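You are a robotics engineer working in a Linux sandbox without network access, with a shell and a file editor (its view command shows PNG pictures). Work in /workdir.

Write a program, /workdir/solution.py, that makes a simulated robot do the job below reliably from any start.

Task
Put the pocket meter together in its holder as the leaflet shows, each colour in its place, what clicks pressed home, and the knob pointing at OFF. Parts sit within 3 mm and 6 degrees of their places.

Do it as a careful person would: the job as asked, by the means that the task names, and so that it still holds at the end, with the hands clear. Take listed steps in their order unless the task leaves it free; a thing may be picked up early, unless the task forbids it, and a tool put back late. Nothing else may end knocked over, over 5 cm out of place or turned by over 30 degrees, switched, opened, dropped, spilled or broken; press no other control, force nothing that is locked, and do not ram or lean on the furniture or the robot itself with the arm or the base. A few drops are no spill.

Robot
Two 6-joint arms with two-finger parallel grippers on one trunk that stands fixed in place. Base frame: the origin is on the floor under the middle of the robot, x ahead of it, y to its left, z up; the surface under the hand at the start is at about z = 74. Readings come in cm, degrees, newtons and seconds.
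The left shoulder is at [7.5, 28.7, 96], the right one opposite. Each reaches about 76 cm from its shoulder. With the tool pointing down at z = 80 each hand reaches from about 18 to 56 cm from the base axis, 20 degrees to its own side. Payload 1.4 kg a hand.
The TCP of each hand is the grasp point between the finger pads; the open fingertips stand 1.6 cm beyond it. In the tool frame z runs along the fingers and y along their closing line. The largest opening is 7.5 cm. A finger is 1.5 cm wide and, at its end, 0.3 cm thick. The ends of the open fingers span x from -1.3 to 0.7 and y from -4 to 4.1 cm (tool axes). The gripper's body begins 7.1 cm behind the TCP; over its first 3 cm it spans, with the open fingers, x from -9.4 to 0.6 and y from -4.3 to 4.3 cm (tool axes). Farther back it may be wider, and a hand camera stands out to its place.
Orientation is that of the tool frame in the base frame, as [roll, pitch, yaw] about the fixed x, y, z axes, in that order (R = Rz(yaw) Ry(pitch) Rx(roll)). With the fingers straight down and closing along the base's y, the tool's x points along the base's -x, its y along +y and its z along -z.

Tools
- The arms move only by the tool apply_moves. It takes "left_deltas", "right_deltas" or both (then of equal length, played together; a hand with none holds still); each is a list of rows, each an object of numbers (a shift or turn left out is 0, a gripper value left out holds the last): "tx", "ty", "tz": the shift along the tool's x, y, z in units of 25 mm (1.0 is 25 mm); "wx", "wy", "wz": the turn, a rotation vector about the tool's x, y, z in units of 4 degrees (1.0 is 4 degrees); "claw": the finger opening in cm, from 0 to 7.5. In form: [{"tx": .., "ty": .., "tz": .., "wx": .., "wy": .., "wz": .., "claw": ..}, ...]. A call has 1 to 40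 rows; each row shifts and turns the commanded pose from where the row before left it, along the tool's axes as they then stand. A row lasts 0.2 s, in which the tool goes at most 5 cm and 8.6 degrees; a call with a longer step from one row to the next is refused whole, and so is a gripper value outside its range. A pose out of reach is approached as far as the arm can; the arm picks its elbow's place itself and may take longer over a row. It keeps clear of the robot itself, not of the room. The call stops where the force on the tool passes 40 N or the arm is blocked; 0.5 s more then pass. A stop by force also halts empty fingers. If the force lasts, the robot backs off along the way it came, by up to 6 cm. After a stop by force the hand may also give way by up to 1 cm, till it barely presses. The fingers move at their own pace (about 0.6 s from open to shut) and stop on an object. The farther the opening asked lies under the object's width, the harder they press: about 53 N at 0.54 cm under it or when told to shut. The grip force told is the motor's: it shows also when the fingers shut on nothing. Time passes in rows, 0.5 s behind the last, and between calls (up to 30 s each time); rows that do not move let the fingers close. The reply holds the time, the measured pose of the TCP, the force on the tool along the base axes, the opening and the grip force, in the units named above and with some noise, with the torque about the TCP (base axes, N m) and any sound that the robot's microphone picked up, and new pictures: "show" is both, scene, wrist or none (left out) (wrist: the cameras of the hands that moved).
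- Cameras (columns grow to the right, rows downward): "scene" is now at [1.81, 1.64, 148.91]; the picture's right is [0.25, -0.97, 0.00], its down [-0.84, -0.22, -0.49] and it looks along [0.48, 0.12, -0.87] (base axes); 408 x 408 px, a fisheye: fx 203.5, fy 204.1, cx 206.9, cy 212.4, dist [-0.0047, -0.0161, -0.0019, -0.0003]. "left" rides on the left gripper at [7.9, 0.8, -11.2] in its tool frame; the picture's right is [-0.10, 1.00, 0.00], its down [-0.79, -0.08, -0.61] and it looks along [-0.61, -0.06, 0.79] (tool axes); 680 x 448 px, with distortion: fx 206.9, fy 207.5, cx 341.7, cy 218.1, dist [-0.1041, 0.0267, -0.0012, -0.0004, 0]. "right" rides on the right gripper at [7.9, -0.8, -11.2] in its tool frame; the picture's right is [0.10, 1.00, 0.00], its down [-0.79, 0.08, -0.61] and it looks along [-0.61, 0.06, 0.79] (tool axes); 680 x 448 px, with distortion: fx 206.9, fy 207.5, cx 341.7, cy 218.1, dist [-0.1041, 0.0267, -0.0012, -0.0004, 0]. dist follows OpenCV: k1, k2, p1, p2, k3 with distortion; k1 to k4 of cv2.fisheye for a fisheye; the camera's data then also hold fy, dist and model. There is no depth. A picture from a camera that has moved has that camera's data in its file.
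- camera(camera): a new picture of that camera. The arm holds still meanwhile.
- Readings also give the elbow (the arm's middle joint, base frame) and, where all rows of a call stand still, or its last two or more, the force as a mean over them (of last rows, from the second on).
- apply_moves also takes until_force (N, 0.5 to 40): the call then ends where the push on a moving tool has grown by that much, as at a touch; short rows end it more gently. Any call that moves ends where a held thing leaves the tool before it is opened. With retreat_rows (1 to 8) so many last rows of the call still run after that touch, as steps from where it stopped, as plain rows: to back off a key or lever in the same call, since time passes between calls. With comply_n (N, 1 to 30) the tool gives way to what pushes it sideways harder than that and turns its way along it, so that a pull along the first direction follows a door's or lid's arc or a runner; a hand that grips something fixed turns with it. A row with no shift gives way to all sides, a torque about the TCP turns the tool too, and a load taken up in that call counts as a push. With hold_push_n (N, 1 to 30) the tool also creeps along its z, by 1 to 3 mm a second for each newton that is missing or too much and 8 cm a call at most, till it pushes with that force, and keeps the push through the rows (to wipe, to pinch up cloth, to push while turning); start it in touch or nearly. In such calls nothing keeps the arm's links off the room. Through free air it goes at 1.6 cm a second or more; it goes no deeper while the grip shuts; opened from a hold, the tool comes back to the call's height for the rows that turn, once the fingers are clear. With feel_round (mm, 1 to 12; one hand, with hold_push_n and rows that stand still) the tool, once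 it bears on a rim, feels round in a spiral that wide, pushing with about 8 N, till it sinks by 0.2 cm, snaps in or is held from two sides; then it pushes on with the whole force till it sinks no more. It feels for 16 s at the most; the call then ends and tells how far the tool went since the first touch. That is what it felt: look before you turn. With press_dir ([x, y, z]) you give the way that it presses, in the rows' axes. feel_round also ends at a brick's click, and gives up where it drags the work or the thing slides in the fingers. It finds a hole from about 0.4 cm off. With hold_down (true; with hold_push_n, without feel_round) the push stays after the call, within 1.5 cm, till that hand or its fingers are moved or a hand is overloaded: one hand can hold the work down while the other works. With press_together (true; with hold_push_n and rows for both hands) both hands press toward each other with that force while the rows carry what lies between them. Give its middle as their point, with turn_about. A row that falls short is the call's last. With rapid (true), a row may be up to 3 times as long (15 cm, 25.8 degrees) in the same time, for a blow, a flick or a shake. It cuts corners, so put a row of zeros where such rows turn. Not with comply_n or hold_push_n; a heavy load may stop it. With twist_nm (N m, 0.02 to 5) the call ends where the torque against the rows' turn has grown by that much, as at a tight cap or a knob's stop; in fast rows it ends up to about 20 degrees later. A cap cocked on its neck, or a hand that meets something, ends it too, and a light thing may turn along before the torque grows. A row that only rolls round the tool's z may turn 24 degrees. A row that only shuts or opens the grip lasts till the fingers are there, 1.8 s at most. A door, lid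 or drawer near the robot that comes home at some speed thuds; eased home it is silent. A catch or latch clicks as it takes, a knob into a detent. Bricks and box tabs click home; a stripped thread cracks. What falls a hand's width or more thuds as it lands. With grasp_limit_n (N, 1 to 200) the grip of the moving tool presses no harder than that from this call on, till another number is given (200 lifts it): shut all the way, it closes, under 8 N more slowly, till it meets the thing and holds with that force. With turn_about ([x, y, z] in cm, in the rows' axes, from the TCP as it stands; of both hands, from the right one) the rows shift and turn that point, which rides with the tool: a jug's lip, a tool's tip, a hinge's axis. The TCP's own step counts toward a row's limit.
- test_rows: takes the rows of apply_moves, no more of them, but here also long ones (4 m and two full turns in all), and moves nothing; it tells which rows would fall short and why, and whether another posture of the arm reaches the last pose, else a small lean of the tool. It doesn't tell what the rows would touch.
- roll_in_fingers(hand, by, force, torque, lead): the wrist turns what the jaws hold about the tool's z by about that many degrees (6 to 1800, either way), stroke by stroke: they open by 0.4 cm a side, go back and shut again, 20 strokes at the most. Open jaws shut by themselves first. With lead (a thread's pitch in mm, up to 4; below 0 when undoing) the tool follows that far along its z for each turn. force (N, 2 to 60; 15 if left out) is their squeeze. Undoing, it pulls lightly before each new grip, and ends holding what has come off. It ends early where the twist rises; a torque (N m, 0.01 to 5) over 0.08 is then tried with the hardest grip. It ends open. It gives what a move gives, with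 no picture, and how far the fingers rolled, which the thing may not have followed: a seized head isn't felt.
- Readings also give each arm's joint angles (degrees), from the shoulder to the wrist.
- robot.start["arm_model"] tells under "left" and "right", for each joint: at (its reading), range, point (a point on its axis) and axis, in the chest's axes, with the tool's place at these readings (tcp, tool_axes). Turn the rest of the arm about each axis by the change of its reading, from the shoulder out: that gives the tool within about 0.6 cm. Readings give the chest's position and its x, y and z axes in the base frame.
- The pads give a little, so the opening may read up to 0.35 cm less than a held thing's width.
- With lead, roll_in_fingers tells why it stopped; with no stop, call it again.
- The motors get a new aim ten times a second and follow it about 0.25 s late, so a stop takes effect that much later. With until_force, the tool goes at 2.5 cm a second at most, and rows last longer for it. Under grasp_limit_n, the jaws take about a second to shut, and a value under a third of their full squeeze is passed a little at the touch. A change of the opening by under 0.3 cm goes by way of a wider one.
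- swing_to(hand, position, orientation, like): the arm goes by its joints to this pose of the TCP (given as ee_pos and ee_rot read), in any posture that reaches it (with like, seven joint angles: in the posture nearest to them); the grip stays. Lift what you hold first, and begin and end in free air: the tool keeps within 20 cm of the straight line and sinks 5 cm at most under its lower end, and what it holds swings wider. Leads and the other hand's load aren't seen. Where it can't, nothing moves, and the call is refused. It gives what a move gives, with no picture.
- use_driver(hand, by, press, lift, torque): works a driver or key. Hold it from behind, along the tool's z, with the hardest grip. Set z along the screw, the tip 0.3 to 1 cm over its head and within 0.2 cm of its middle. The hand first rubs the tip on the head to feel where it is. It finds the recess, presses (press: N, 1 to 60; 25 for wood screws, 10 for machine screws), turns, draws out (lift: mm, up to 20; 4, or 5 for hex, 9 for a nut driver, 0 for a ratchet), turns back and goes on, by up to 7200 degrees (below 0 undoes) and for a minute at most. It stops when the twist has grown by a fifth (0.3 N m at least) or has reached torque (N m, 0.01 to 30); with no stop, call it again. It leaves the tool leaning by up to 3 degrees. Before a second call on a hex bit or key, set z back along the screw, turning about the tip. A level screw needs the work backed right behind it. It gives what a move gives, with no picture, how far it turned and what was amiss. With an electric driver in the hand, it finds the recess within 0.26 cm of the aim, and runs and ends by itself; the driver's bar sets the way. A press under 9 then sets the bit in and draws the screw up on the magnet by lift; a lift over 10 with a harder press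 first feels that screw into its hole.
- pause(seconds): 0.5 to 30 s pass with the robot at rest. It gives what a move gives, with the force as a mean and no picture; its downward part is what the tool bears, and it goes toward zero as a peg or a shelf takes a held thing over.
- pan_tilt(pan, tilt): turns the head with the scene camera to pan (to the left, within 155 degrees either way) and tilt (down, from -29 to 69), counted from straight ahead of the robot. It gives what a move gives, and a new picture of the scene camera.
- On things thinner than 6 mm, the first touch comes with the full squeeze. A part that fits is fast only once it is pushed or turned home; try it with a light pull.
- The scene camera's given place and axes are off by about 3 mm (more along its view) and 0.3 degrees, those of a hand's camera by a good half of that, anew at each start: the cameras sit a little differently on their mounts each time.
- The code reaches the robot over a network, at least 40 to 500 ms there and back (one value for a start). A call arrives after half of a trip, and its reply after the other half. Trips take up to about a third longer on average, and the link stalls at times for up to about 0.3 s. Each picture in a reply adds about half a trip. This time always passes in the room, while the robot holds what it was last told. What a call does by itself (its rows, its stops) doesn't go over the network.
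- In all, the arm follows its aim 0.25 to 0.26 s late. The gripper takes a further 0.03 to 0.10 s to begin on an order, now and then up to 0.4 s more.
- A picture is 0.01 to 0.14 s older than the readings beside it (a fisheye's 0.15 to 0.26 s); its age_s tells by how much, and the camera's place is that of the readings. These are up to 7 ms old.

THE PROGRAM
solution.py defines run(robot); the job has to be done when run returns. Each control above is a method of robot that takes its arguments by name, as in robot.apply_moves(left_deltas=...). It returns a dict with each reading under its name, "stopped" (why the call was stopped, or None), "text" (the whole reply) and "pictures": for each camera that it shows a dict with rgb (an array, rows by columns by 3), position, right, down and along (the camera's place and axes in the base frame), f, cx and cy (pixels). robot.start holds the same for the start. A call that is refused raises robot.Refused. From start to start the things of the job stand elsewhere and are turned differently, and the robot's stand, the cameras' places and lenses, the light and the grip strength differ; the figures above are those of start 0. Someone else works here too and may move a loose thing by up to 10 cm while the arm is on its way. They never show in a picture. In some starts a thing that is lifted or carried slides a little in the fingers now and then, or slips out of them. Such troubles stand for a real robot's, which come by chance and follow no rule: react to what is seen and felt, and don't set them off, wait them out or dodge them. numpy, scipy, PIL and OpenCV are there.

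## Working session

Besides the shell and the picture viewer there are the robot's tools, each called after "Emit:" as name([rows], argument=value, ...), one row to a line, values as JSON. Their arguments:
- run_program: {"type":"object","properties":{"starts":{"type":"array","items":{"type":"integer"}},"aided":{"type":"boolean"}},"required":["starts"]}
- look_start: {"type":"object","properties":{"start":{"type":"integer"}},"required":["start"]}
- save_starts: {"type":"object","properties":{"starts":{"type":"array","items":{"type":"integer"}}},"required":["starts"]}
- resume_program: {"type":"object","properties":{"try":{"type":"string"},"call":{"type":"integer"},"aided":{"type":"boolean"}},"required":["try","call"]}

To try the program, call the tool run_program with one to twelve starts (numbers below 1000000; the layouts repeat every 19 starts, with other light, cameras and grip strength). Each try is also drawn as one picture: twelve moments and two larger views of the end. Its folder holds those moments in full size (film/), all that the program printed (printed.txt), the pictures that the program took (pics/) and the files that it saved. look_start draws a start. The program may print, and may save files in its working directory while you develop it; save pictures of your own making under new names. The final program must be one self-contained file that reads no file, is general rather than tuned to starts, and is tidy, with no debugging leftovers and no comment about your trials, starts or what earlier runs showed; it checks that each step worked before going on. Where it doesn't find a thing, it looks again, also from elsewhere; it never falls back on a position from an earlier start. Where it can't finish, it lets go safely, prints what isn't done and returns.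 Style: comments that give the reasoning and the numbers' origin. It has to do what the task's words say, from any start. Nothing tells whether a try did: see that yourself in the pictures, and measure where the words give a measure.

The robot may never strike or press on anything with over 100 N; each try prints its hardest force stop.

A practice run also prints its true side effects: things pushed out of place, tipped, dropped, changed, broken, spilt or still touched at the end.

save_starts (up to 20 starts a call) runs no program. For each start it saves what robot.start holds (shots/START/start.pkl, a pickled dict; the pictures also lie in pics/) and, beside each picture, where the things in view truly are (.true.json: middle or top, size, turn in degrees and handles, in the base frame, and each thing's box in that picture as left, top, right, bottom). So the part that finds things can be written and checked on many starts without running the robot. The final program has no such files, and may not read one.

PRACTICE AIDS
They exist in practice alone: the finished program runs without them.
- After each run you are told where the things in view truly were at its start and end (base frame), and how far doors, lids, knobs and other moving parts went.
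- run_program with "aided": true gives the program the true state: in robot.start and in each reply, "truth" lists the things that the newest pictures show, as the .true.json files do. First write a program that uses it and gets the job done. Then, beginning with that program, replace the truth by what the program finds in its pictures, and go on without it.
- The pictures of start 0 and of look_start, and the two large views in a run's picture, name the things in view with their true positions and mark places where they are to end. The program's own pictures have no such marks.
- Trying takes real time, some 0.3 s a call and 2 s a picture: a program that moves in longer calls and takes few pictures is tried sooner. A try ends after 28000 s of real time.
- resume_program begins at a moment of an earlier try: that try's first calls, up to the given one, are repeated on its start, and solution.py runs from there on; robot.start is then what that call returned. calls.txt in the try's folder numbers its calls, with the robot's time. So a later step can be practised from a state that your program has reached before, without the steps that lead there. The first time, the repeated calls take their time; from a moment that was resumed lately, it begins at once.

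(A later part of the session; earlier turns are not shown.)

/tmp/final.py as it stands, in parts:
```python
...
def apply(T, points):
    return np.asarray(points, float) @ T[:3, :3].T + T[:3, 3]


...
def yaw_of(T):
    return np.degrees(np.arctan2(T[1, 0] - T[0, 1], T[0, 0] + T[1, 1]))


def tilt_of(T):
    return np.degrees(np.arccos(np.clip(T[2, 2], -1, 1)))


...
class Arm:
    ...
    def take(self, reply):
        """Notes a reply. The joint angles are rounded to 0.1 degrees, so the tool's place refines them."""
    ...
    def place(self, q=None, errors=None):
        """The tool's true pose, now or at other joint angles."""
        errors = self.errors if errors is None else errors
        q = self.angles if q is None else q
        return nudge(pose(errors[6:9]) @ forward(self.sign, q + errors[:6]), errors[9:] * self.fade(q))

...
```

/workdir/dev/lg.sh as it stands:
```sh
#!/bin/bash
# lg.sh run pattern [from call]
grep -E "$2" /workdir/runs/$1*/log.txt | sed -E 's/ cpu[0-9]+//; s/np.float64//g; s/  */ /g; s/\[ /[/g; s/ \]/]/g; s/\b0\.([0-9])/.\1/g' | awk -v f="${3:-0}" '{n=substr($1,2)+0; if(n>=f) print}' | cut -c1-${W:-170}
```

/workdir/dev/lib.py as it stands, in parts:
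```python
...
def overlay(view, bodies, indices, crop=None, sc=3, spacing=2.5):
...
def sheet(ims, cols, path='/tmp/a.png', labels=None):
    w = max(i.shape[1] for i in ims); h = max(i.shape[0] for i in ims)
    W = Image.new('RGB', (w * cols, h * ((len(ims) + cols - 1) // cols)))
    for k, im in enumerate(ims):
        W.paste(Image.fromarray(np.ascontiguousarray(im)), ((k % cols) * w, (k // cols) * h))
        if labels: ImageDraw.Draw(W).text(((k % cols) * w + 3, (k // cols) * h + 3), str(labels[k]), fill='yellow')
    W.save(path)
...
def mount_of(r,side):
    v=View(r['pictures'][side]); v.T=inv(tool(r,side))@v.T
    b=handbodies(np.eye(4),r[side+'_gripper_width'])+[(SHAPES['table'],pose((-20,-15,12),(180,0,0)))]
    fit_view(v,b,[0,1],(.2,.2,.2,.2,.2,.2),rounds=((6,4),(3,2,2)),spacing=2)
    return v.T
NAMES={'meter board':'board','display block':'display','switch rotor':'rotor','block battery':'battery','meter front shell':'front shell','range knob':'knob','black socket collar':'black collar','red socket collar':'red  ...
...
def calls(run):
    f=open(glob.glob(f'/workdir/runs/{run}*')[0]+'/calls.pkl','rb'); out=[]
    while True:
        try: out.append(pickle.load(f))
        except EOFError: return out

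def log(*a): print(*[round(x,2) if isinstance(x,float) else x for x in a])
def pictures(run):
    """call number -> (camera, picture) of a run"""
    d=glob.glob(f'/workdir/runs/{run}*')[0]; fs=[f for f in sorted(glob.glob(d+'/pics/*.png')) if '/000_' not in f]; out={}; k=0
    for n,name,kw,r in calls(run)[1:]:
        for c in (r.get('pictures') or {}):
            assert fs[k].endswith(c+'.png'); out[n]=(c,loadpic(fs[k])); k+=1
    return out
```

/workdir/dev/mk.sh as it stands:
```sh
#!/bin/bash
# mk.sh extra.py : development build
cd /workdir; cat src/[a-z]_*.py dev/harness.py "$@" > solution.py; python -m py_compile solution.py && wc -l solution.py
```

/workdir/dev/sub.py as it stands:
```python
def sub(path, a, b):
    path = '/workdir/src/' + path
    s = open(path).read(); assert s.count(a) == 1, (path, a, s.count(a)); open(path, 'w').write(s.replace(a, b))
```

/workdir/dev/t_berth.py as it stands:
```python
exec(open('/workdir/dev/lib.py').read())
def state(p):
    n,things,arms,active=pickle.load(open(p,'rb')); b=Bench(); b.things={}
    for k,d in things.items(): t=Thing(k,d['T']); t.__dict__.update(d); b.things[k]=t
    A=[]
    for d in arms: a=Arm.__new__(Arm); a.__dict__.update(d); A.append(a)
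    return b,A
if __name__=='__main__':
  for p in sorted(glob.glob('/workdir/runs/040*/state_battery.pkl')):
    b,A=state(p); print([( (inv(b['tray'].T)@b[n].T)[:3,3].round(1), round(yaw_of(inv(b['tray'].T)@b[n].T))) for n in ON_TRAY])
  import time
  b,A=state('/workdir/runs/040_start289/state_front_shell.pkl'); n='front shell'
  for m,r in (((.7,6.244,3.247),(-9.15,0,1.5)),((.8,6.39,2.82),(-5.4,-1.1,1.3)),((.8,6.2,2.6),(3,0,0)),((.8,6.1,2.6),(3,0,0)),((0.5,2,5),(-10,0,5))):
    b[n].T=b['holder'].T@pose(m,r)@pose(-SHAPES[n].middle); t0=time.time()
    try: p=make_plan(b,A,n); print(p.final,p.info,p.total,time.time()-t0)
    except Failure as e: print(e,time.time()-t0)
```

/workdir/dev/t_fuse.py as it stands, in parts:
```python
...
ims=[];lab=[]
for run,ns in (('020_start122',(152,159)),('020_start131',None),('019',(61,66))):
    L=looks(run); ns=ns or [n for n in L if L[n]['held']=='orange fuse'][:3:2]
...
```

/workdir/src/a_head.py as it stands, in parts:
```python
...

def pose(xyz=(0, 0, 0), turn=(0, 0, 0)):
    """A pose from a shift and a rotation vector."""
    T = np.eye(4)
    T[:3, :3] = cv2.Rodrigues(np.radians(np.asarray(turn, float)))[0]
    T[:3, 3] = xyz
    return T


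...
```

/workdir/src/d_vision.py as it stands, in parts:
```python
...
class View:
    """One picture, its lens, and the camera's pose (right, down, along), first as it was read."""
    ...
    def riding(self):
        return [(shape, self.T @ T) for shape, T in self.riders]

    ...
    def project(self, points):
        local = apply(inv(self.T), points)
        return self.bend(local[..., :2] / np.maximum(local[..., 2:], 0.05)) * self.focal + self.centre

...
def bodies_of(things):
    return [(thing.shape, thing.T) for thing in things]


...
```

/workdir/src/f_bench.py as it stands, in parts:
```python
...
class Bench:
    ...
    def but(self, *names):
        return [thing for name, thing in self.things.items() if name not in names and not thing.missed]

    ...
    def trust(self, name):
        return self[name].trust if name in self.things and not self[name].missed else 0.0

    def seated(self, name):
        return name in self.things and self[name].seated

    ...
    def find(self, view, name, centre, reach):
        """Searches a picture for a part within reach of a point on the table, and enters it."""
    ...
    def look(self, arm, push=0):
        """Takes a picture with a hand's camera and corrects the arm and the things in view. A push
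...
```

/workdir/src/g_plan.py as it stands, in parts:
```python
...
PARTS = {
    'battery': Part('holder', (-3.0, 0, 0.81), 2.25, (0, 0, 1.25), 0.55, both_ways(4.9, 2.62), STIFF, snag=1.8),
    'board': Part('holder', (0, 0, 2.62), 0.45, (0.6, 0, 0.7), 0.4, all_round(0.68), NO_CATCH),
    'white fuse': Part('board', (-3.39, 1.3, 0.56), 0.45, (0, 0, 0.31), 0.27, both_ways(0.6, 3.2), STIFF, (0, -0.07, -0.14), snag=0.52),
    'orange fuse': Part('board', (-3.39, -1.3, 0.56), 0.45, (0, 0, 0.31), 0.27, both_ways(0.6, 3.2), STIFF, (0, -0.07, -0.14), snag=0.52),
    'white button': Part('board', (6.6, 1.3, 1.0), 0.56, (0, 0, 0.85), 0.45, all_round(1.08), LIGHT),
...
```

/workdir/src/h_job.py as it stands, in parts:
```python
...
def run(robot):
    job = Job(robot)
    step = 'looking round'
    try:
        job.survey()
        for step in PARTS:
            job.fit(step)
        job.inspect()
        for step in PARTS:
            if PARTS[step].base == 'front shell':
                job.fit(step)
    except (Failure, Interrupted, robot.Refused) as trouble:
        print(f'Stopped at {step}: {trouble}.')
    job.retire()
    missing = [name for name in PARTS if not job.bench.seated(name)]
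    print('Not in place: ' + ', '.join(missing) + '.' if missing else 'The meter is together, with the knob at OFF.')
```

```bash
cd /workdir && for r in 292 285; do echo == $r; W=130 dev/lg.sh 042_start$r 'INJECT|FAILED|PLAN|NOT SEAT|LABEL|BACK|RESTORE|STOPPED|CAME' 0 | sed -E "s/array//; s/'//g; s/\(0, 0, 0\), //" | head -75; done
```

```text
== 292
[20 47s] PLAN battery True (right, (2.8), yaw, 93, 90, lean, 16, 1.0, ([46.4, 3.3, 74.8]))
[25 58s] PLAN battery True (right, (2.5), yaw, 90, 90, lean, 16, 1.0, ([46.4, 3.3, 74.8]))
[39 86s] INJECT battery 7
[43 91s] PLAN battery False (left, (4.5), yaw, 269, 270, lean, -6, 1.0, ([36.5, 5.5, 74.]))
[68 145s] PLAN battery True (left, (1.3), yaw, 1, 270, lean, 8, 1.0, ([46.4, 3.3, 74.8]))
[95 196s] PLAN board True (left, (.3), yaw, 340, 330, lean, 16, 1.0, ([49.4, 3.3, 76.6]))
[108 220s] INJECT board 8
[113 232s] PLAN board True (left, (.3), yaw, 330, 330, lean, 16, 1.0, ([49.4, 3.3, 76.6]))
[144 290s] PLAN white fuse True (right, (5.1), yaw, 3, 0, lean, 30, 1.0, ([46. , 4.7, 77.2]))
[156 318s] INJECT white fuse 6
[160 323s] PLAN white fuse True (left, (4.2), yaw, 2, 0, lean, 8, 1.0, (-.14, 0, 0), ([46. , 4.7, 77.2]))
[192 383s] PLAN orange fuse True (right, (5.3), yaw, 2, 0, lean, 30, 1.0, ([46. , 2.1, 77.2]))
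[203 410s] INJECT orange fuse 8
[207 415s] FAILED orange fuse no arm can take it from where it lies
[208 423s] PLAN white button True (right, (4.3), yaw, 15, 30, lean, 36, 1.0, ([56. , 4.6, 77.7]))
[220 447s] INJECT white button 13
[225 459s] PLAN white button True (left, (26.1), yaw, 285, 330, lean, 36, 1.0, ([56. , 4.6, 77.7]))
[231 479s] PLAN white button True (right, (25.3), yaw, 60, 30, lean, 36, 1.0, ([56. , 4.6, 77.7]))
[240 499s] PLAN white button False (left, (7.1), yaw, 285, 315, lean, 36, 1.0, (0, 0, .36000000000000004), ([40.5, -4.8
[253 540s] PLAN white button False (left, (6.9), yaw, 285, 315, lean, 30, 1.0, (0, 0, .36000000000000004), ([40.5, -4.8
[268 585s] PLAN white button True (left, (23.4), yaw, 300, 330, lean, 30, 1.0, ([56. , 4.6, 77.7]))
[281 624s] PLAN white button True (left, (27.1), yaw, 285, 330, lean, 36, .7, ([56. , 4.6, 77.7]))
[296 665s] PLAN white button True (left, (23.4), yaw, 300, 330, lean, 30, 1.0, ([56. , 4.6, 77.7]))
[300 680s] FAILED white button it could not be gripped
[301 687s] PLAN black button True (left, (3.8), yaw, 300, 300, lean, 30, 1.0, ([56. , 2. , 77.7]))
[312 712s] INJECT black button 13
[317 723s] PLAN black button True (right, (26.4), yaw, 90, 45, lean, 36, 1.0, ([56. , 2. , 77.7]))
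[339 763s] PLAN rotor True (left, (1.0), yaw, 315, 330, lean, 24, 1.0, ([50. , 3.4, 76.8]))
[352 796s] INJECT rotor 7
[357 807s] PLAN rotor True (left, (.8), yaw, 315, 330, lean, 16, 1.0, ([50. , 3.4, 76.8]))
[383 865s] PLAN display True (right, (5.6), yaw, 69, 0, lean, 30, 1.0, ([53.5, 3.3, 76.8]))
[396 891s] INJECT display 14
[400 896s] PLAN display False (right, (4.3), yaw, 20, 45, lean, 30, .7, ([37. , .2, 74.]))
[421 934s] PLAN display True (left, (1.8), yaw, 315, 0, lean, 24, 1.0, ([53.5, 3.3, 76.8]))
[518 1071s] BACK display
[536 1099s] PLAN display True (left, (1.8), yaw, 315, 0, lean, 24, 1.0, ([53.6, 3.3, 76.8]))
[548 1120s] STOPPED stopped in row 4 (left hand): the force on the tool passed its limit at 40 N (the readings are from after the 
[548 1120s] PLAN display True (left, (1.8), yaw, 315, 0, lean, 24, 1.0, ([53.6, 3.3, 76.8]))
[648 1253s] BACK display
[656 1267s] STOPPED stopped in row 1 (left hand): the force on the tool passed its limit at 40 N (the readings are from after the 
[656 1267s] PLAN display True (left, (1.8), yaw, 315, 0, lean, 24, 1.0, ([53.7, 3.3, 76.8]))
[663 1277s] PLAN display False (left, (.1), yaw, 315, 315, lean, 16, 1.0, ([32.5, 2.5, 74.]))
[695 1327s] PLAN display True (left, (1.8), yaw, 316, 0, lean, 24, 1.0, ([53.6, 3.3, 76.8]))
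[753 1421s] NOT SEATED display
[753 1421s] PLAN display False (left, (1.6), yaw, 2, 315, lean, 24, 1.0, ([32.5, 2.5, 74.]))
[775 1458s] PLAN display True (left, (1.8), yaw, 313, 0, lean, 24, 1.0, ([53.6, 3.4, 76.8]))
[798 1496s] NOT SEATED display
[798 1496s] PLAN display False (left, (1.7), yaw, 3, 315, lean, 24, 1.0, ([32.5, 2.5, 74.]))
[820 1534s] FAILED display it would not go home
[821 1540s] PLAN front shell True (left, (.7), yaw, 10, 0, lean, 16, 1.0, ([49.4, 3.3, 76.8]))
[833 1563s] INJECT front shell 11
== 285
[16 39s] PLAN battery True (left, (1.5), yaw, 294, 271, lean, 16, 1.0, ([45.6, 8.3, 74.8]))
[28 72s] INJECT battery 10
[42 109s] PLAN battery False (left, (5.4), yaw, 269, 0, lean, 24, 1.0, ([44.8, -4. , 74.8]))
[66 158s] PLAN battery True (right, (3.3), yaw, 0, 91, lean, 24, 1.0, ([45.6, 8.3, 74.8]))
[91 212s] PLAN board True (left, (.1), yaw, 352, 346, lean, 16, 1.0, ([48.6, 8.3, 76.6]))
[103 240s] INJECT board 6
[107 246s] PLAN board True (left, (.1), yaw, 356, 346, lean, 16, 1.0, ([48.6, 8.3, 76.6]))
[128 282s] PLAN white fuse True (left, (5.0), yaw, 3, 0, lean, 30, 1.0, ([45.1, 9.5, 77.3]))
[139 303s] INJECT white fuse 10
[143 309s] PLAN white fuse True (left, (8.3), yaw, 359, 0, lean, 30, .7, (-.07, 0, 0), ([45.1, 9.5, 77.2]))
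[163 343s] PLAN orange fuse True (left, (5.0), yaw, 4, 0, lean, 30, 1.0, ([45.2, 6.9, 77.2]))
[173 361s] INJECT orange fuse 7
[177 367s] PLAN orange fuse False (left, (26.1), yaw, 276, 315, lean, 36, 1.0, (-.07, 0, 0), ([34. , -1.5, 74.]))
[208 428s] PLAN orange fuse True (right, (4.4), yaw, 44, 1, lean, 30, 1.0, ([45.2, 6.9, 77.2]))
[214 445s] PLAN orange fuse True (left, (7.3), yaw, 224, 1, lean, 30, 1.0, ([45.2, 6.9, 77.2]))
[261 544s] RESTORE board [-.55 -.04 .28 .27 1.75 -.17]
[261 544s] PLAN board True (left, (.1), yaw, 330, 331, lean, 16, 1.0, ([48.6, 8.3, 76.6]))
[286 587s] PLAN orange fuse True (left, (4.6), yaw, 359, 359, lean, 30, 1.0, (-.14, 0, 0), ([45.3, 6.9, 77.2]))
[305 623s] PLAN orange fuse True (left, (2.2), yaw, 0, 0, lean, 24, 1.0, ([45.4, 7. , 77.4]))
[324 660s] STOPPED stopped in row 6 (left hand): the arm was blocked; the commanded pose is now the measured one
[329 668s] PLAN white button True (left, (.5), yaw, 315, 345, lean, 16, 1.0, ([55.1, 9.6, 77.7]))
[341 690s] INJECT white button 8
[346 701s] PLAN white button True (left, (.5), yaw, 315, 345, lean, 16, 1.0, ([55.1, 9.6, 77.7]))
[370 751s] PLAN black button True (left, (1.0), yaw, 315, 346, lean, 24, 1.0, ([55.1, 7.1, 77.7]))
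[380 772s] INJECT black button 12
[387 789s] PLAN black button True (left, (2.4), yaw, 270, 330, lean, 16, 1.0, ([55.1, 7.1, 77.7]))
[416 849s] NOT SEATED black button
[416 849s] PLAN black button True (left, (2.4), yaw, 1, 1, lean, 16, 1.0, ([54.9, 7. , 77.3]))
[419 854s] PLAN black button False (left, (1.4), yaw, 351, 330, lean, 16, 1.0, ([44. , 1.5, 74.]))
[428 871s] PLAN black button False (left, (2.2), yaw, 350, 330, lean, 24, 1.0, ([44. , 1.5, 74.]))
[436 887s] PLAN black button False (left, (4.6), yaw, 5, 330, lean, 24, 1.0, ([44. , 1.5, 74.]))
[534 1072s] BACK black button
[621 1226s] BACK black button
[637 1259s] PLAN black button True (left, (1.1), yaw, 330, 331, lean, 24, 1.0, ([55.2, 7.3, 77.7]))
[640 1264s] PLAN black button True (left, (1.1), yaw, 315, 331, lean, 24, 1.0, ([55.2, 7.3, 77.7]))
[643 1269s] PLAN black button True (left, (1.3), yaw, 345, 331, lean, 24, 1.0, ([55.2, 7.3, 77.7]))
[651 1294s] PLAN black button True (right, (18.8), yaw, 90, 31, lean, 36, .4, ([55.2, 7.3, 77.7]))
[658 1313s] PLAN black button True (right, (10.8), yaw, 90, 31, lean, 36, .7, ([55.2, 7.3, 77.7]))
[665 1332s] PLAN black button True (left, (7.0), yaw, 270, 331, lean, 30, 1.0, ([55.2, 7.3, 77.7]))
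[669 1348s] PLAN black button True (left, (9.2), yaw, 270, 331, lean, 36, 1.0, ([55.2, 7.3, 77.7]))
[672 1353s] FAILED black button it could not be gripped
[673 1362s] PLAN rotor True (right, (2.4), yaw, 30, 46, lean, 30, 1.0, ([49.1, 8.4, 76.8]))
[686 1392s] INJECT rotor 8
[691 1403s] PLAN rotor True (left, (.4), yaw, 300, 331, lean, 16, 1.0, ([49.1, 8.4, 76.8]))
[694 1411s] PLAN rotor True (left, (.7), yaw, 285, 331, lean, 16, 1.0, ([49.1, 8.4, 76.8]))
[697 1417s] PLAN rotor True (left, (1.1), yaw, 315, 331, lean, 24, 1.0, ([49.1, 8.4, 76.8]))
[700 1423s] PLAN rotor True (left, (1.2), yaw, 315, 331, lean, 16, .7, ([49.1, 8.4, 76.8]))
[703 1428s] PLAN rotor True (left, (1.3), yaw, 270, 331, lean, 16, 1.0, ([49.1, 8.4, 76.8]))
[706 1435s] PLAN rotor True (left, (1.4), yaw, 0, 331, lean, 16, .7, ([49.1, 8.4, 76.8]))
[709 1444s] PLAN rotor True (left, (1.4), yaw, 300, 331, lean, 24, 1.0, ([49.1, 8.4, 76.8]))
[712 1451s] FAILED rotor it could not be gripped
[713 1459s] PLAN display False (right, (2.1), yaw, 58, 45, lean, 24, 1.0, ([33.2, -1.5, 74.]))
[719 1474s] PLAN display False (right, (2.8), yaw, 58, 45, lean, 30, 1.0, ([33.2, -1.8, 74.]))
[724 1484s] PLAN display False (right, (4.7), yaw, 58, 45, lean, 36, 1.0, ([33.2, -1.8, 74.]))
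[729 1496s] PLAN display False (right, (6.7), yaw, 58, 45, lean, 41, 1.0, ([33.2, -1.5, 74.]))
[734 1506s] PLAN display False (right, (10.2), yaw, 58, 45, lean, 24, 1.0, ([33.2, -1.5, 74.]))
[739 1518s] PLAN display False (right, (10.8), yaw, 58, 45, lean, 30, 1.0, ([33.2, -1.8, 74.]))
[744 1529s] PLAN display False (right, (12.7), yaw, 58, 45, lean, 36, 1.0, ([33.2, -1.8, 74.]))
[749 1540s] FAILED display it could not be gripped
[750 1549s] PLAN front shell True (left, (.2), yaw, 7, 1, lean, 8, 1.0, ([48.5, 8.3, 76.8]))
[764 1576s] INJECT front shell 6
[768 1582s] PLAN front shell True (left, (.4), yaw, 1, 1, lean, 8, 1.0, ([48.5, 8.3, 76.8]))
[790 1624s] PLAN knob True (right, (5.2), yaw, 3, 0, lean, 30, 1.0, ([49.1, 8.3, 78.]))
[802 1654s] INJECT knob 13
[807 1666s] PLAN knob True (left, (.4), yaw, 358, 0, lean, 16, 1.0, ([49.1, 8.4, 78.]))
[832 1709s] PLAN black collar True (right, (1.9), yaw, 15, 46, lean, 24, 1.0, ([41.9, 9.5, 78.6]))
[846 1742s] INJECT black collar 9
[851 1753s] PLAN black collar True (left, (9.3), yaw, 270, 330, lean, 36, 1.0, ([41.9, 9.5, 78.6]))
[872 1795s] PLAN red collar True (right, (.3), yaw, 15, 60, lean, 16, 1.0, ([41.9, 6.9, 78.6]))
[885 1824s] INJECT red collar 8
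[889 1830s] PLAN red collar True (right, (.3), yaw, 30, 60, lean, 16, 1.0, ([41.9, 6.9, 78.6]))
```

```bash
cd /workdir && export OMP_NUM_THREADS=1 OPENBLAS_NUM_THREADS=1 && sed -n 50,80p dev/lib.py; cat dev/zoom.py; cat > dev/drops.py <<'E'
# drops.py RUN... : for each injected drop, the truth after it and a crop of the next picture that shows it
exec(open('/workdir/dev/lib.py').read())
ims=[];lab=[]
for run in sys.argv[1:]:
    d=glob.glob(f'/workdir/runs/{run}*')[0]; cs=calls(run); P=pictures(run)
    for m in re.finditer(r'\[(\d+) .*?\] INJECT (.*) (\d+)',open(d+'/log.txt').read()):
        n0,name=int(m[1]),m[2]
        for n in sorted(P):
            if n<=n0: continue
            tr=cs[n][3].get('truth'); 
            if isinstance(tr,dict): tr=[t for v in tr.values() for t in (v if isinstance(v,list) else v.get('things',[]))]
            t=[t for t in tr or [] if NAMES.get(t['name'],t['name'])==name]
            if t: break
        else: continue
        t=t[0]; print(run[-3:],n0,n,{k:v for k,v in t.items() if k not in('handles',)})
        l,tp,r,b=t['box']; cx,cy=(l+r)//2,(tp+b)//2; h=int(max(r-l,b-tp,30)*0.8)
        im=np.pad(P[n][1]['rgb'],((200,200),(200,200),(0,0)))[int(cy)+200-h:int(cy)+200+h,int(cx)+200-h:int(cx)+200+h]
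        ims.append(cv2.resize(im,(200,200),interpolation=cv2.INTER_CUBIC)[::-1,::-1]); lab.append(f'{run[-3:]} {name} {n}')
sheet(ims,6,labels=lab)
E
python dev/drops.py 042_start289 042_start292 042_start285 | cut -c1-190
```

```text
    out={}
    for t in things:
        n=NAMES.get(t['name'],t['name'])
        if n in SHAPES: out[n]=flat(*t['centre'][:2],74 if n in('mat','holder') else t['foot_top_z'][0],t['yaw']+90)
    return out
def start_truth(st):
    out={}
    for c in ('left','right','scene'): out.update(truth_poses(json.load(open(f'/workdir/shots/{st%19}/pics/000_{c}.true.json'))['things']))
    return out

def calls(run):
    f=open(glob.glob(f'/workdir/runs/{run}*')[0]+'/calls.pkl','rb'); out=[]
    while True:
        try: out.append(pickle.load(f))
        except EOFError: return out

def log(*a): print(*[round(x,2) if isinstance(x,float) else x for x in a])
def pictures(run):
    """call number -> (camera, picture) of a run"""
    d=glob.glob(f'/workdir/runs/{run}*')[0]; fs=[f for f in sorted(glob.glob(d+'/pics/*.png')) if '/000_' not in f]; out={}; k=0
    for n,name,kw,r in calls(run)[1:]:
        for c in (r.get('pictures') or {}):
            assert fs[k].endswith(c+'.png'); out[n]=(c,loadpic(fs[k])); k+=1
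    return out
# zoom.py RUN x y z half n... : crops round a world point (as read), upright
exec(open('/workdir/dev/lib.py').read())
run=sys.argv[1]; p=pictures(run); cx,cy,half=map(int,sys.argv[2:5]); ns=[int(a) for a in sys.argv[5:]]; ims=[]
for n in ns:
    im=p[n][1]['rgb'][::-1,::-1][cy-half:cy+half,cx-half:cx+half]; ims.append(cv2.resize(im,(450,450),interpolation=cv2.INTER_CUBIC))
sheet(ims,min(3,len(ims)),labels=ns)
289 32 36 {'name': 'block battery', 'centre': [35.2, 13.0, 76.2], 'size': [4.9, 2.6, 1.7], 'yaw': -91.0, 'tilt': 32, 'foot_top_z': [74.7, 77.7]}Traceback (most recent call last):
  File "/workdir/dev/drops.py", line 16, in <module>
    l,tp,r,b=t['box']; cx,cy=(l+r)//2,(tp+b)//2; h=int(max(r-l,b-tp,30)*0.8)
             ~^^^^^^^
KeyError: 'box'
```

```bash
cd /workdir && export OMP_NUM_THREADS=1 OPENBLAS_NUM_THREADS=1 && python - <<'E'
s=open('dev/drops.py').read()
s=s.replace("l,tp,r,b=t['box']; cx,cy=(l+r)//2,(tp+b)//2; h=int(max(r-l,b-tp,30)*0.8)","v=View(P[n][1]); cx,cy=v.project(np.array(t['centre'])); h=int(28+max(t['size'])*6)")
s=s.replace("{k:v for k,v in t.items() if k not in('handles',)}","name,t['centre'],t['yaw'],t.get('tilt'),t['foot_top_z']")
open('dev/drops.py','w').write(s)
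E
python dev/drops.py 042_start289 042_start292 042_start285 | cut -c1-190
```

```text
289 32 36 battery [35.2, 13.0, 76.2] -91.0 32 [74.7, 77.7]
289 79 83 board [39.5, 13.4, 78.6] -88.0 2 [77.1, 80.2]
292 39 43 battery [46.2, 2.1, 76.2] 0.0 38 [74.7, 77.7]
292 108 113 board [47.9, 3.9, 78.4] -90.0 0 [77.1, 79.7]
292 156 160 white fuse [39.0, -3.4, 75.1] -89.0 73 [74.7, 75.5]
292 203 207 orange fuse [46.2, 3.4, 77.1] -107.0 109 [76.7, 77.5]
292 220 225 white button [55.3, 3.2, 77.3] -93.0 90 [76.6, 78.1]
292 312 317 black button [51.4, -1.2, 75.2] -75.0 0 [74.5, 75.9]
292 352 357 rotor [43.0, -5.8, 75.5] 35.0 0 [74.8, 76.2]
292 396 400 display [58.7, -3.8, 74.7] -160.0 180 [74.0, 75.4]
285 28 32 battery [44.8, 8.1, 76.1] 89.0 24 [74.7, 77.4]
285 103 107 board [52.2, 20.2, 77.1] -80.0 0 [75.8, 78.4]
285 139 143 white fuse [45.3, 7.6, 77.1] 88.0 103 [76.7, 77.5]
285 173 177 orange fuse [44.9, 0.3, 74.3] 95.0 120 [73.9, 74.7]
285 341 346 white button [43.8, -3.7, 75.5] -16.0 0 [74.8, 76.2]
285 380 384 black button [47.6, 1.9, 74.5] 164.0 90 [73.9, 75.2]
285 686 691 rotor [48.9, 1.3, 74.7] -70.0 0 [74.0, 75.4]
285 764 768 front shell [50.7, 25.6, 76.2] -89.0 10 [74.8, 77.6]
285 802 807 knob [48.8, 7.0, 79.7] -90.0 0 [78.6, 80.8]
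285 846 851 black collar [55.6, 0.9, 74.5] -148.0 0 [74.0, 75.0]
285 885 889 red collar [50.0, -7.7, 75.3] -143.0 0 [74.8, 75.8]
```

View /tmp/a.png

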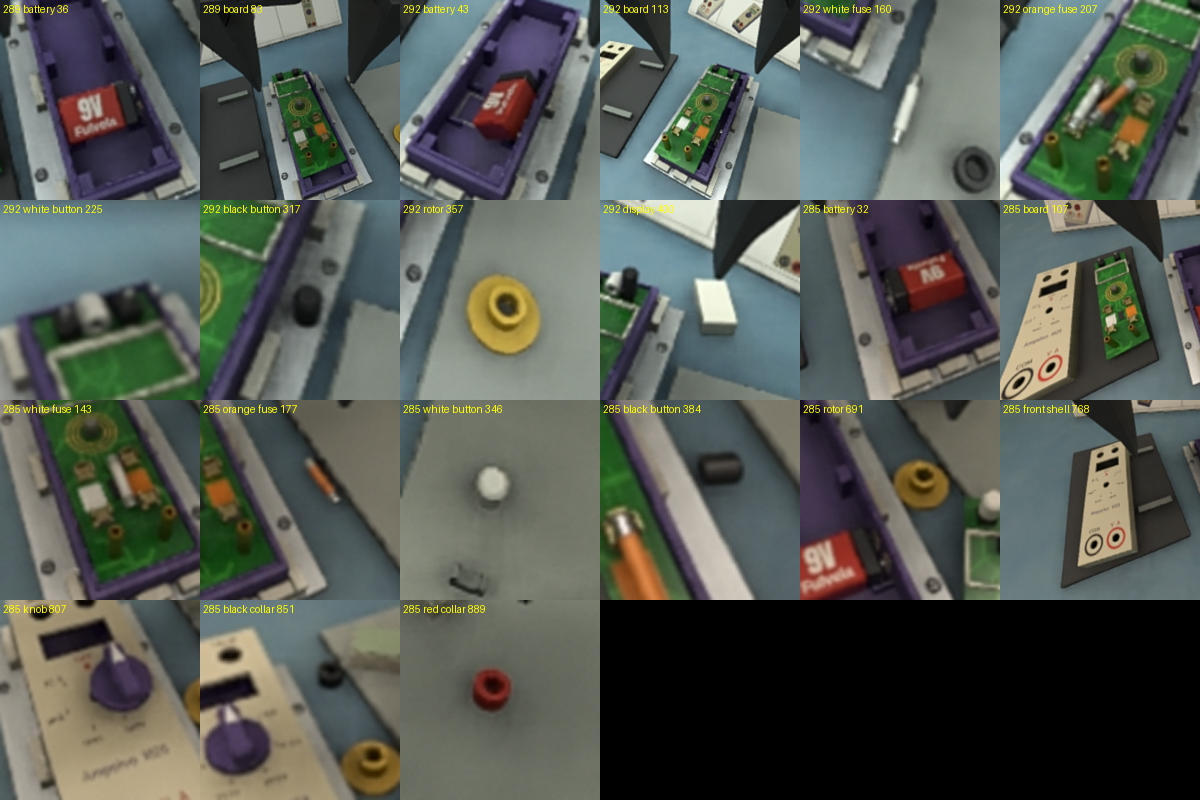

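```bash
cd /workdir && export OMP_NUM_THREADS=1 OPENBLAS_NUM_THREADS=1 && cat > /tmp/t.py <<'E'
exec(open('/workdir/dev/lib.py').read())
for run,n in (('015_start33',245),('017_start33',27),('020_start122',300),('032_start222',58),('036_start186',30),('040_start289',135),('040_start289',242)):
    try: cs=calls(run)
    except Exception as e: print(run,e); continue
    c={k[0]:k for k in cs}; side=[k for k in c[n][2] if 'deltas' in k][0].split('_')[0]
    print(run,'rows',len(c[n][2][side+'_deltas']),c[n][3]['stopped'][:18],[ (c[k][3]['t'],np.round(c[k][3][side+'_ee_pos'],1).tolist(),c[k][3][side+'_gripper_width']) for k in (n-3,n-2,n-1,n) if side+'_ee_pos' in c[k][3]],c[n][3].get('heard'))
    L=[l for l in open(glob.glob(f'runs/{run}*')[0]+'/log.txt') if re.match(r'\[\d',l) and int(l[1:].split()[0])>n and ' find ' in l and 'nothing' not in l]
    print('    ',re.sub(' +',' ',L[0])[:110] if L else '')
E
python /tmp/t.py; grep -l "fingers are empty\|turned in the fingers" runs/*/log.txt
```

```text
015_start33 rows 14 stopped in row 2 ( [(626.3, [35.9, 29.2, 76.9], 5.98), (628.8, [36.0, 29.2, 78.5], 5.97), (630.0, [36.0, 29.2, 79.9], 3.5)] None
     
017_start33 rows 7 stopped in row 7 ( [(60.1, [43.5, -6.1, 77.1], 3.6), (61.4, [43.5, -6.1, 77.1], 2.59), (65.7, [43.4, -6.1, 78.5], 0.02)] None
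     [29 68s cpu24] find battery merit 0.57 score 0.8 198 [43.33 -6.03 74.8 ] -60.25 0.06 [[0.57, 0.8], [0.4, 0.64]
020_start122 rows 8 stopped in row 8 ( [(577.0, [47.9, 26.3, 77.1], 7.01), (578.4, [47.9, 26.3, 77.1], 5.94), (581.8, [47.9, 26.3, 78.7], 3.44)] None
     [302 584s cpu152] find front shell merit 0.58 score 0.91 383 [47.99 25.91 74.84] -1.07 0.13 [[0.58, 0.91], [0.
032_start222 rows 12 stopped in row 9 ( [(149.0, [43.5, 22.4, 77.4], 0.77), (152.0, [43.4, 22.4, 78.9], 0.77), (154.4, [46.4, 12.4, 81.7], 0.0)] None
     [60 156s cpu65] find board merit 0.48 score 0.79 528 [44.77 21.19 75.81] -22.67 0.06 [[0.48, 0.79], [0.39, 0.3
036_start186 rows 33 stopped in row 9 ( [(56.5, [48.4, 4.6, 77.4], 2.58), (58.9, [48.3, 4.6, 78.8], 2.58), (61.3, [48.2, 5.3, 84.3], 0.0)] None
     [34 66s cpu12] find battery merit 0.7 score 0.51 201 [47.83 5.75 74.8 ] 128.62 1.31 [[0.7, 0.39], [0.54, 0.35]
040_start289 rows 17 stopped in row 10  [(209.4, [28.2, -6.3, 76.7], 0.98), (211.7, [28.2, -6.3, 78.1], 0.98), (214.1, [34.4, 1.8, 83.6], 0.01)] None
     [140 225s cpu22] find white button merit 0.61 score 0.9 61 [28.51 -6.41 74.79] 0.0 0.06 [[0.61, 0.91]]

040_start289 rows 14 stopped in row 14  [(378.6, [40.9, 30.9, 76.9], 5.96), (380.9, [40.9, 31.0, 78.4], 5.96), (384.4, [38.4, 13.2, 83.6], 3.31)] None
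     [246 389s cpu35] find front shell merit 0.68 score 0.68 371 [40.04 19.82 75.83] 0.73 0.4 [[0.68, 0.66], [0.61,
runs/037_start224/log.txt
```

```bash
cd /workdir && export OMP_NUM_THREADS=1 OPENBLAS_NUM_THREADS=1 && W=190 dev/lg.sh 042_start292 'find front|perched|tipped front|look' 833 | head -12; cat > dev/t_after.py <<'E'
# t_after.py RUN part n... : searches recorded pictures for a dropped part, from the state saved at that part's start
exec(open('/workdir/dev/t_berth.py').read().split('if __name__')[0])
run,name=sys.argv[1:3]; d=glob.glob(f'/workdir/runs/{run}*')[0]; cs={c[0]:c for c in calls(run)}; P=pictures(run)
b,A=state(f"{d}/state_{name.replace(' ','_')}.pkl"); b[name].missed=True; ims=[]
def log(*a):
    t=' '.join(str(round(x,2) if isinstance(x,float) else x) for x in a)
    if name in t and 'look' not in t: print(re.sub(' +',' ',t)[:170])
for n in map(int,sys.argv[3:]):
    side,pic=P[n]; arm=A[side=='right']; k=n
    while side+'_ee_pos' not in cs[k][3]: k-=1
    arm.take(cs[k][3])
    class R: camera=staticmethod(lambda camera: {'pictures':{side:pic}})
    arm.robot=R; v=b.look(arm)
    if not b.trust(name): print(b.find(v,name,apply(arm.place(),(0,0,13)),12))
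    t=b[name]; tr=cs[n][3].get('truth') or []
    if isinstance(tr,dict): tr=[t for v_ in tr.values() for t in (v_ if isinstance(v_,list) else v_.get('things',[]))]
    tr={NAMES.get(x['name'],x['name']):x for x in tr}
    print(n,'=>',apply(t.T,t.shape.middle)-b['holder'].T[:3,3],round(yaw_of(t.T)),round(tilt_of(t.T)),'truth',name in tr and 'holder' in tr and (np.array(tr[name]['centre'])-[*tr['holder']['centre'][:2],74],tr[name]['yaw']+90,tr[name]['tilt']))
    c=v.project(np.array(tr[name]['centre']) if name in tr and not b.trust(name) else apply(t.T,t.shape.middle)).astype(int); h=int(20+t.shape.radius*10)
    ims.append(overlay(v,bodies_of([t]+b.but(name))+v.riding(),[0],(c[0]-h,c[1]-h,c[0]+h,c[1]+h),max(1,round(200/h))))
sheet(ims,3)
E
python dev/t_after.py 042_start292 'front shell' 837
```

```text
[838 1575s] look right doubt 3.68 score .79 off [-.02 0. -.04 -.28 -.13 .02] {}
[838 1575s] tipped front shell .24 .47 19.36 [19.36 .32 0.] [48.41 11.04 76.21]
[838 1575s] perched front shell .47 .51 20.66 [48.34 10.94 76.46]
[838 1575s] find front shell merit .19 score .49 391 [48.34 11.28 75.6] .63 20.99 [[.21, .22], [.2, .15], [.19, .24], [.18, .16], [.18, .19]]
[841 1588s] look left doubt 3.59 score .7 off [-.12 -.18 .24 -.16 -.42 .17] {}
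[841 1588s] tipped front shell .22 .45 22.23 [22.23 -.37 -0.] [48.52 11.19 75.92]
[841 1588s] perched front shell .45 .49 22.64 [48.46 11.25 76.04]
[841 1588s] find front shell merit .16 score .41 370 [48.45 11.58 75.18] .54 22.53 [[.17, .2], [.16, .22], [.1, .12], [.1, .09]]
[843 1591s] look left doubt 3.27 score .72 off [.02 -.07 .13 -.24 -.09 .3] {'board': (.48, 135)}
[843 1591s] tipped front shell .2 .38 22.43 [22.42 -.63 -0.] [48.58 11.21 75.92]
[843 1591s] perched front shell .38 .4 23.37 [48.37 11.32 76.19]
[843 1591s] find front shell merit .15 score .41 338 [48.34 11.68 75.35] -179.24 23.42 [[.15, .21], [.15, .21], [.11, .14], [.11, .13], [.11, .12]]Traceback (most recent call last):
  File "/workdir/dev/t_after.py", line 9, in <module>
    side,pic=P[n]; arm=A[side=='right']; k=n
             ~^^^
KeyError: 837
```

View /tmp/a.png

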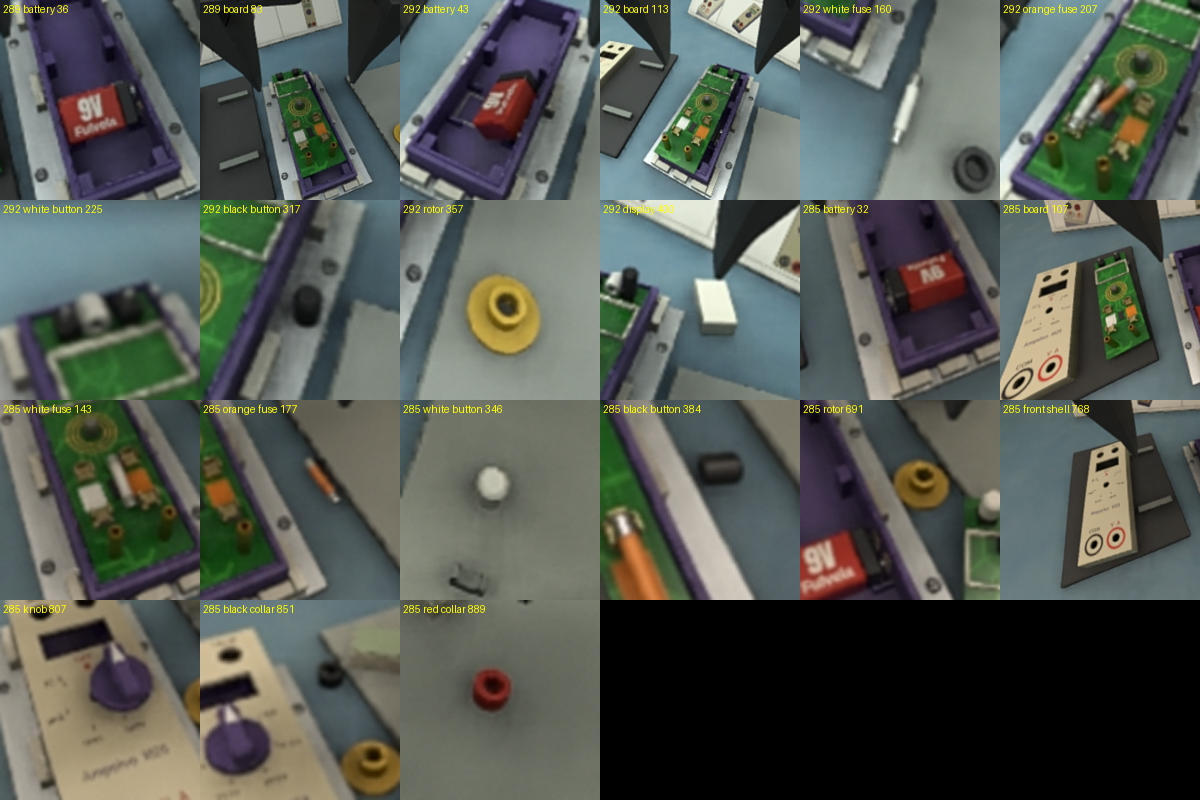

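```bash
cd /workdir && export OMP_NUM_THREADS=1 OPENBLAS_NUM_THREADS=1 && python dev/zoom.py 042_start292 300 300 140 838 841 && echo ok
```

```text
ok
```

View /tmp/a.png

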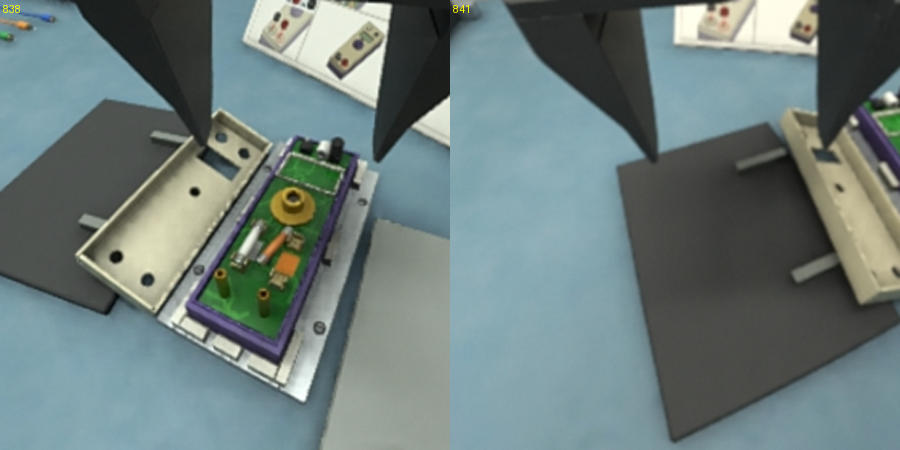

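```bash
cd /workdir && cat > /tmp/ed.py <<'E'
exec(open('dev/sub.py').read())
sub('h_job.py','''    missing = [name for name in PARTS if not job.bench.seated(name)]
''','''    missing = [name for name in PARTS if not job.bench.seated(name)]
    silent = [name for name in PARTS if PARTS[name].catch and name not in missing and not job.bench[name].clicked]
    if silent:
        print('Pressed and seen in place, but with no click heard: ' + ', '.join(silent) + '.')
''')
E
python /tmp/ed.py; echo '{}' > dev/cfg.json; bash dev/mk.sh dev/main.py; rm -rf runs/03[5-9]*/pics; df -h /workdir | tail -1
```

```text
2056 solution.py
/dev/vda        252G  3.0G   79G   4% /
```

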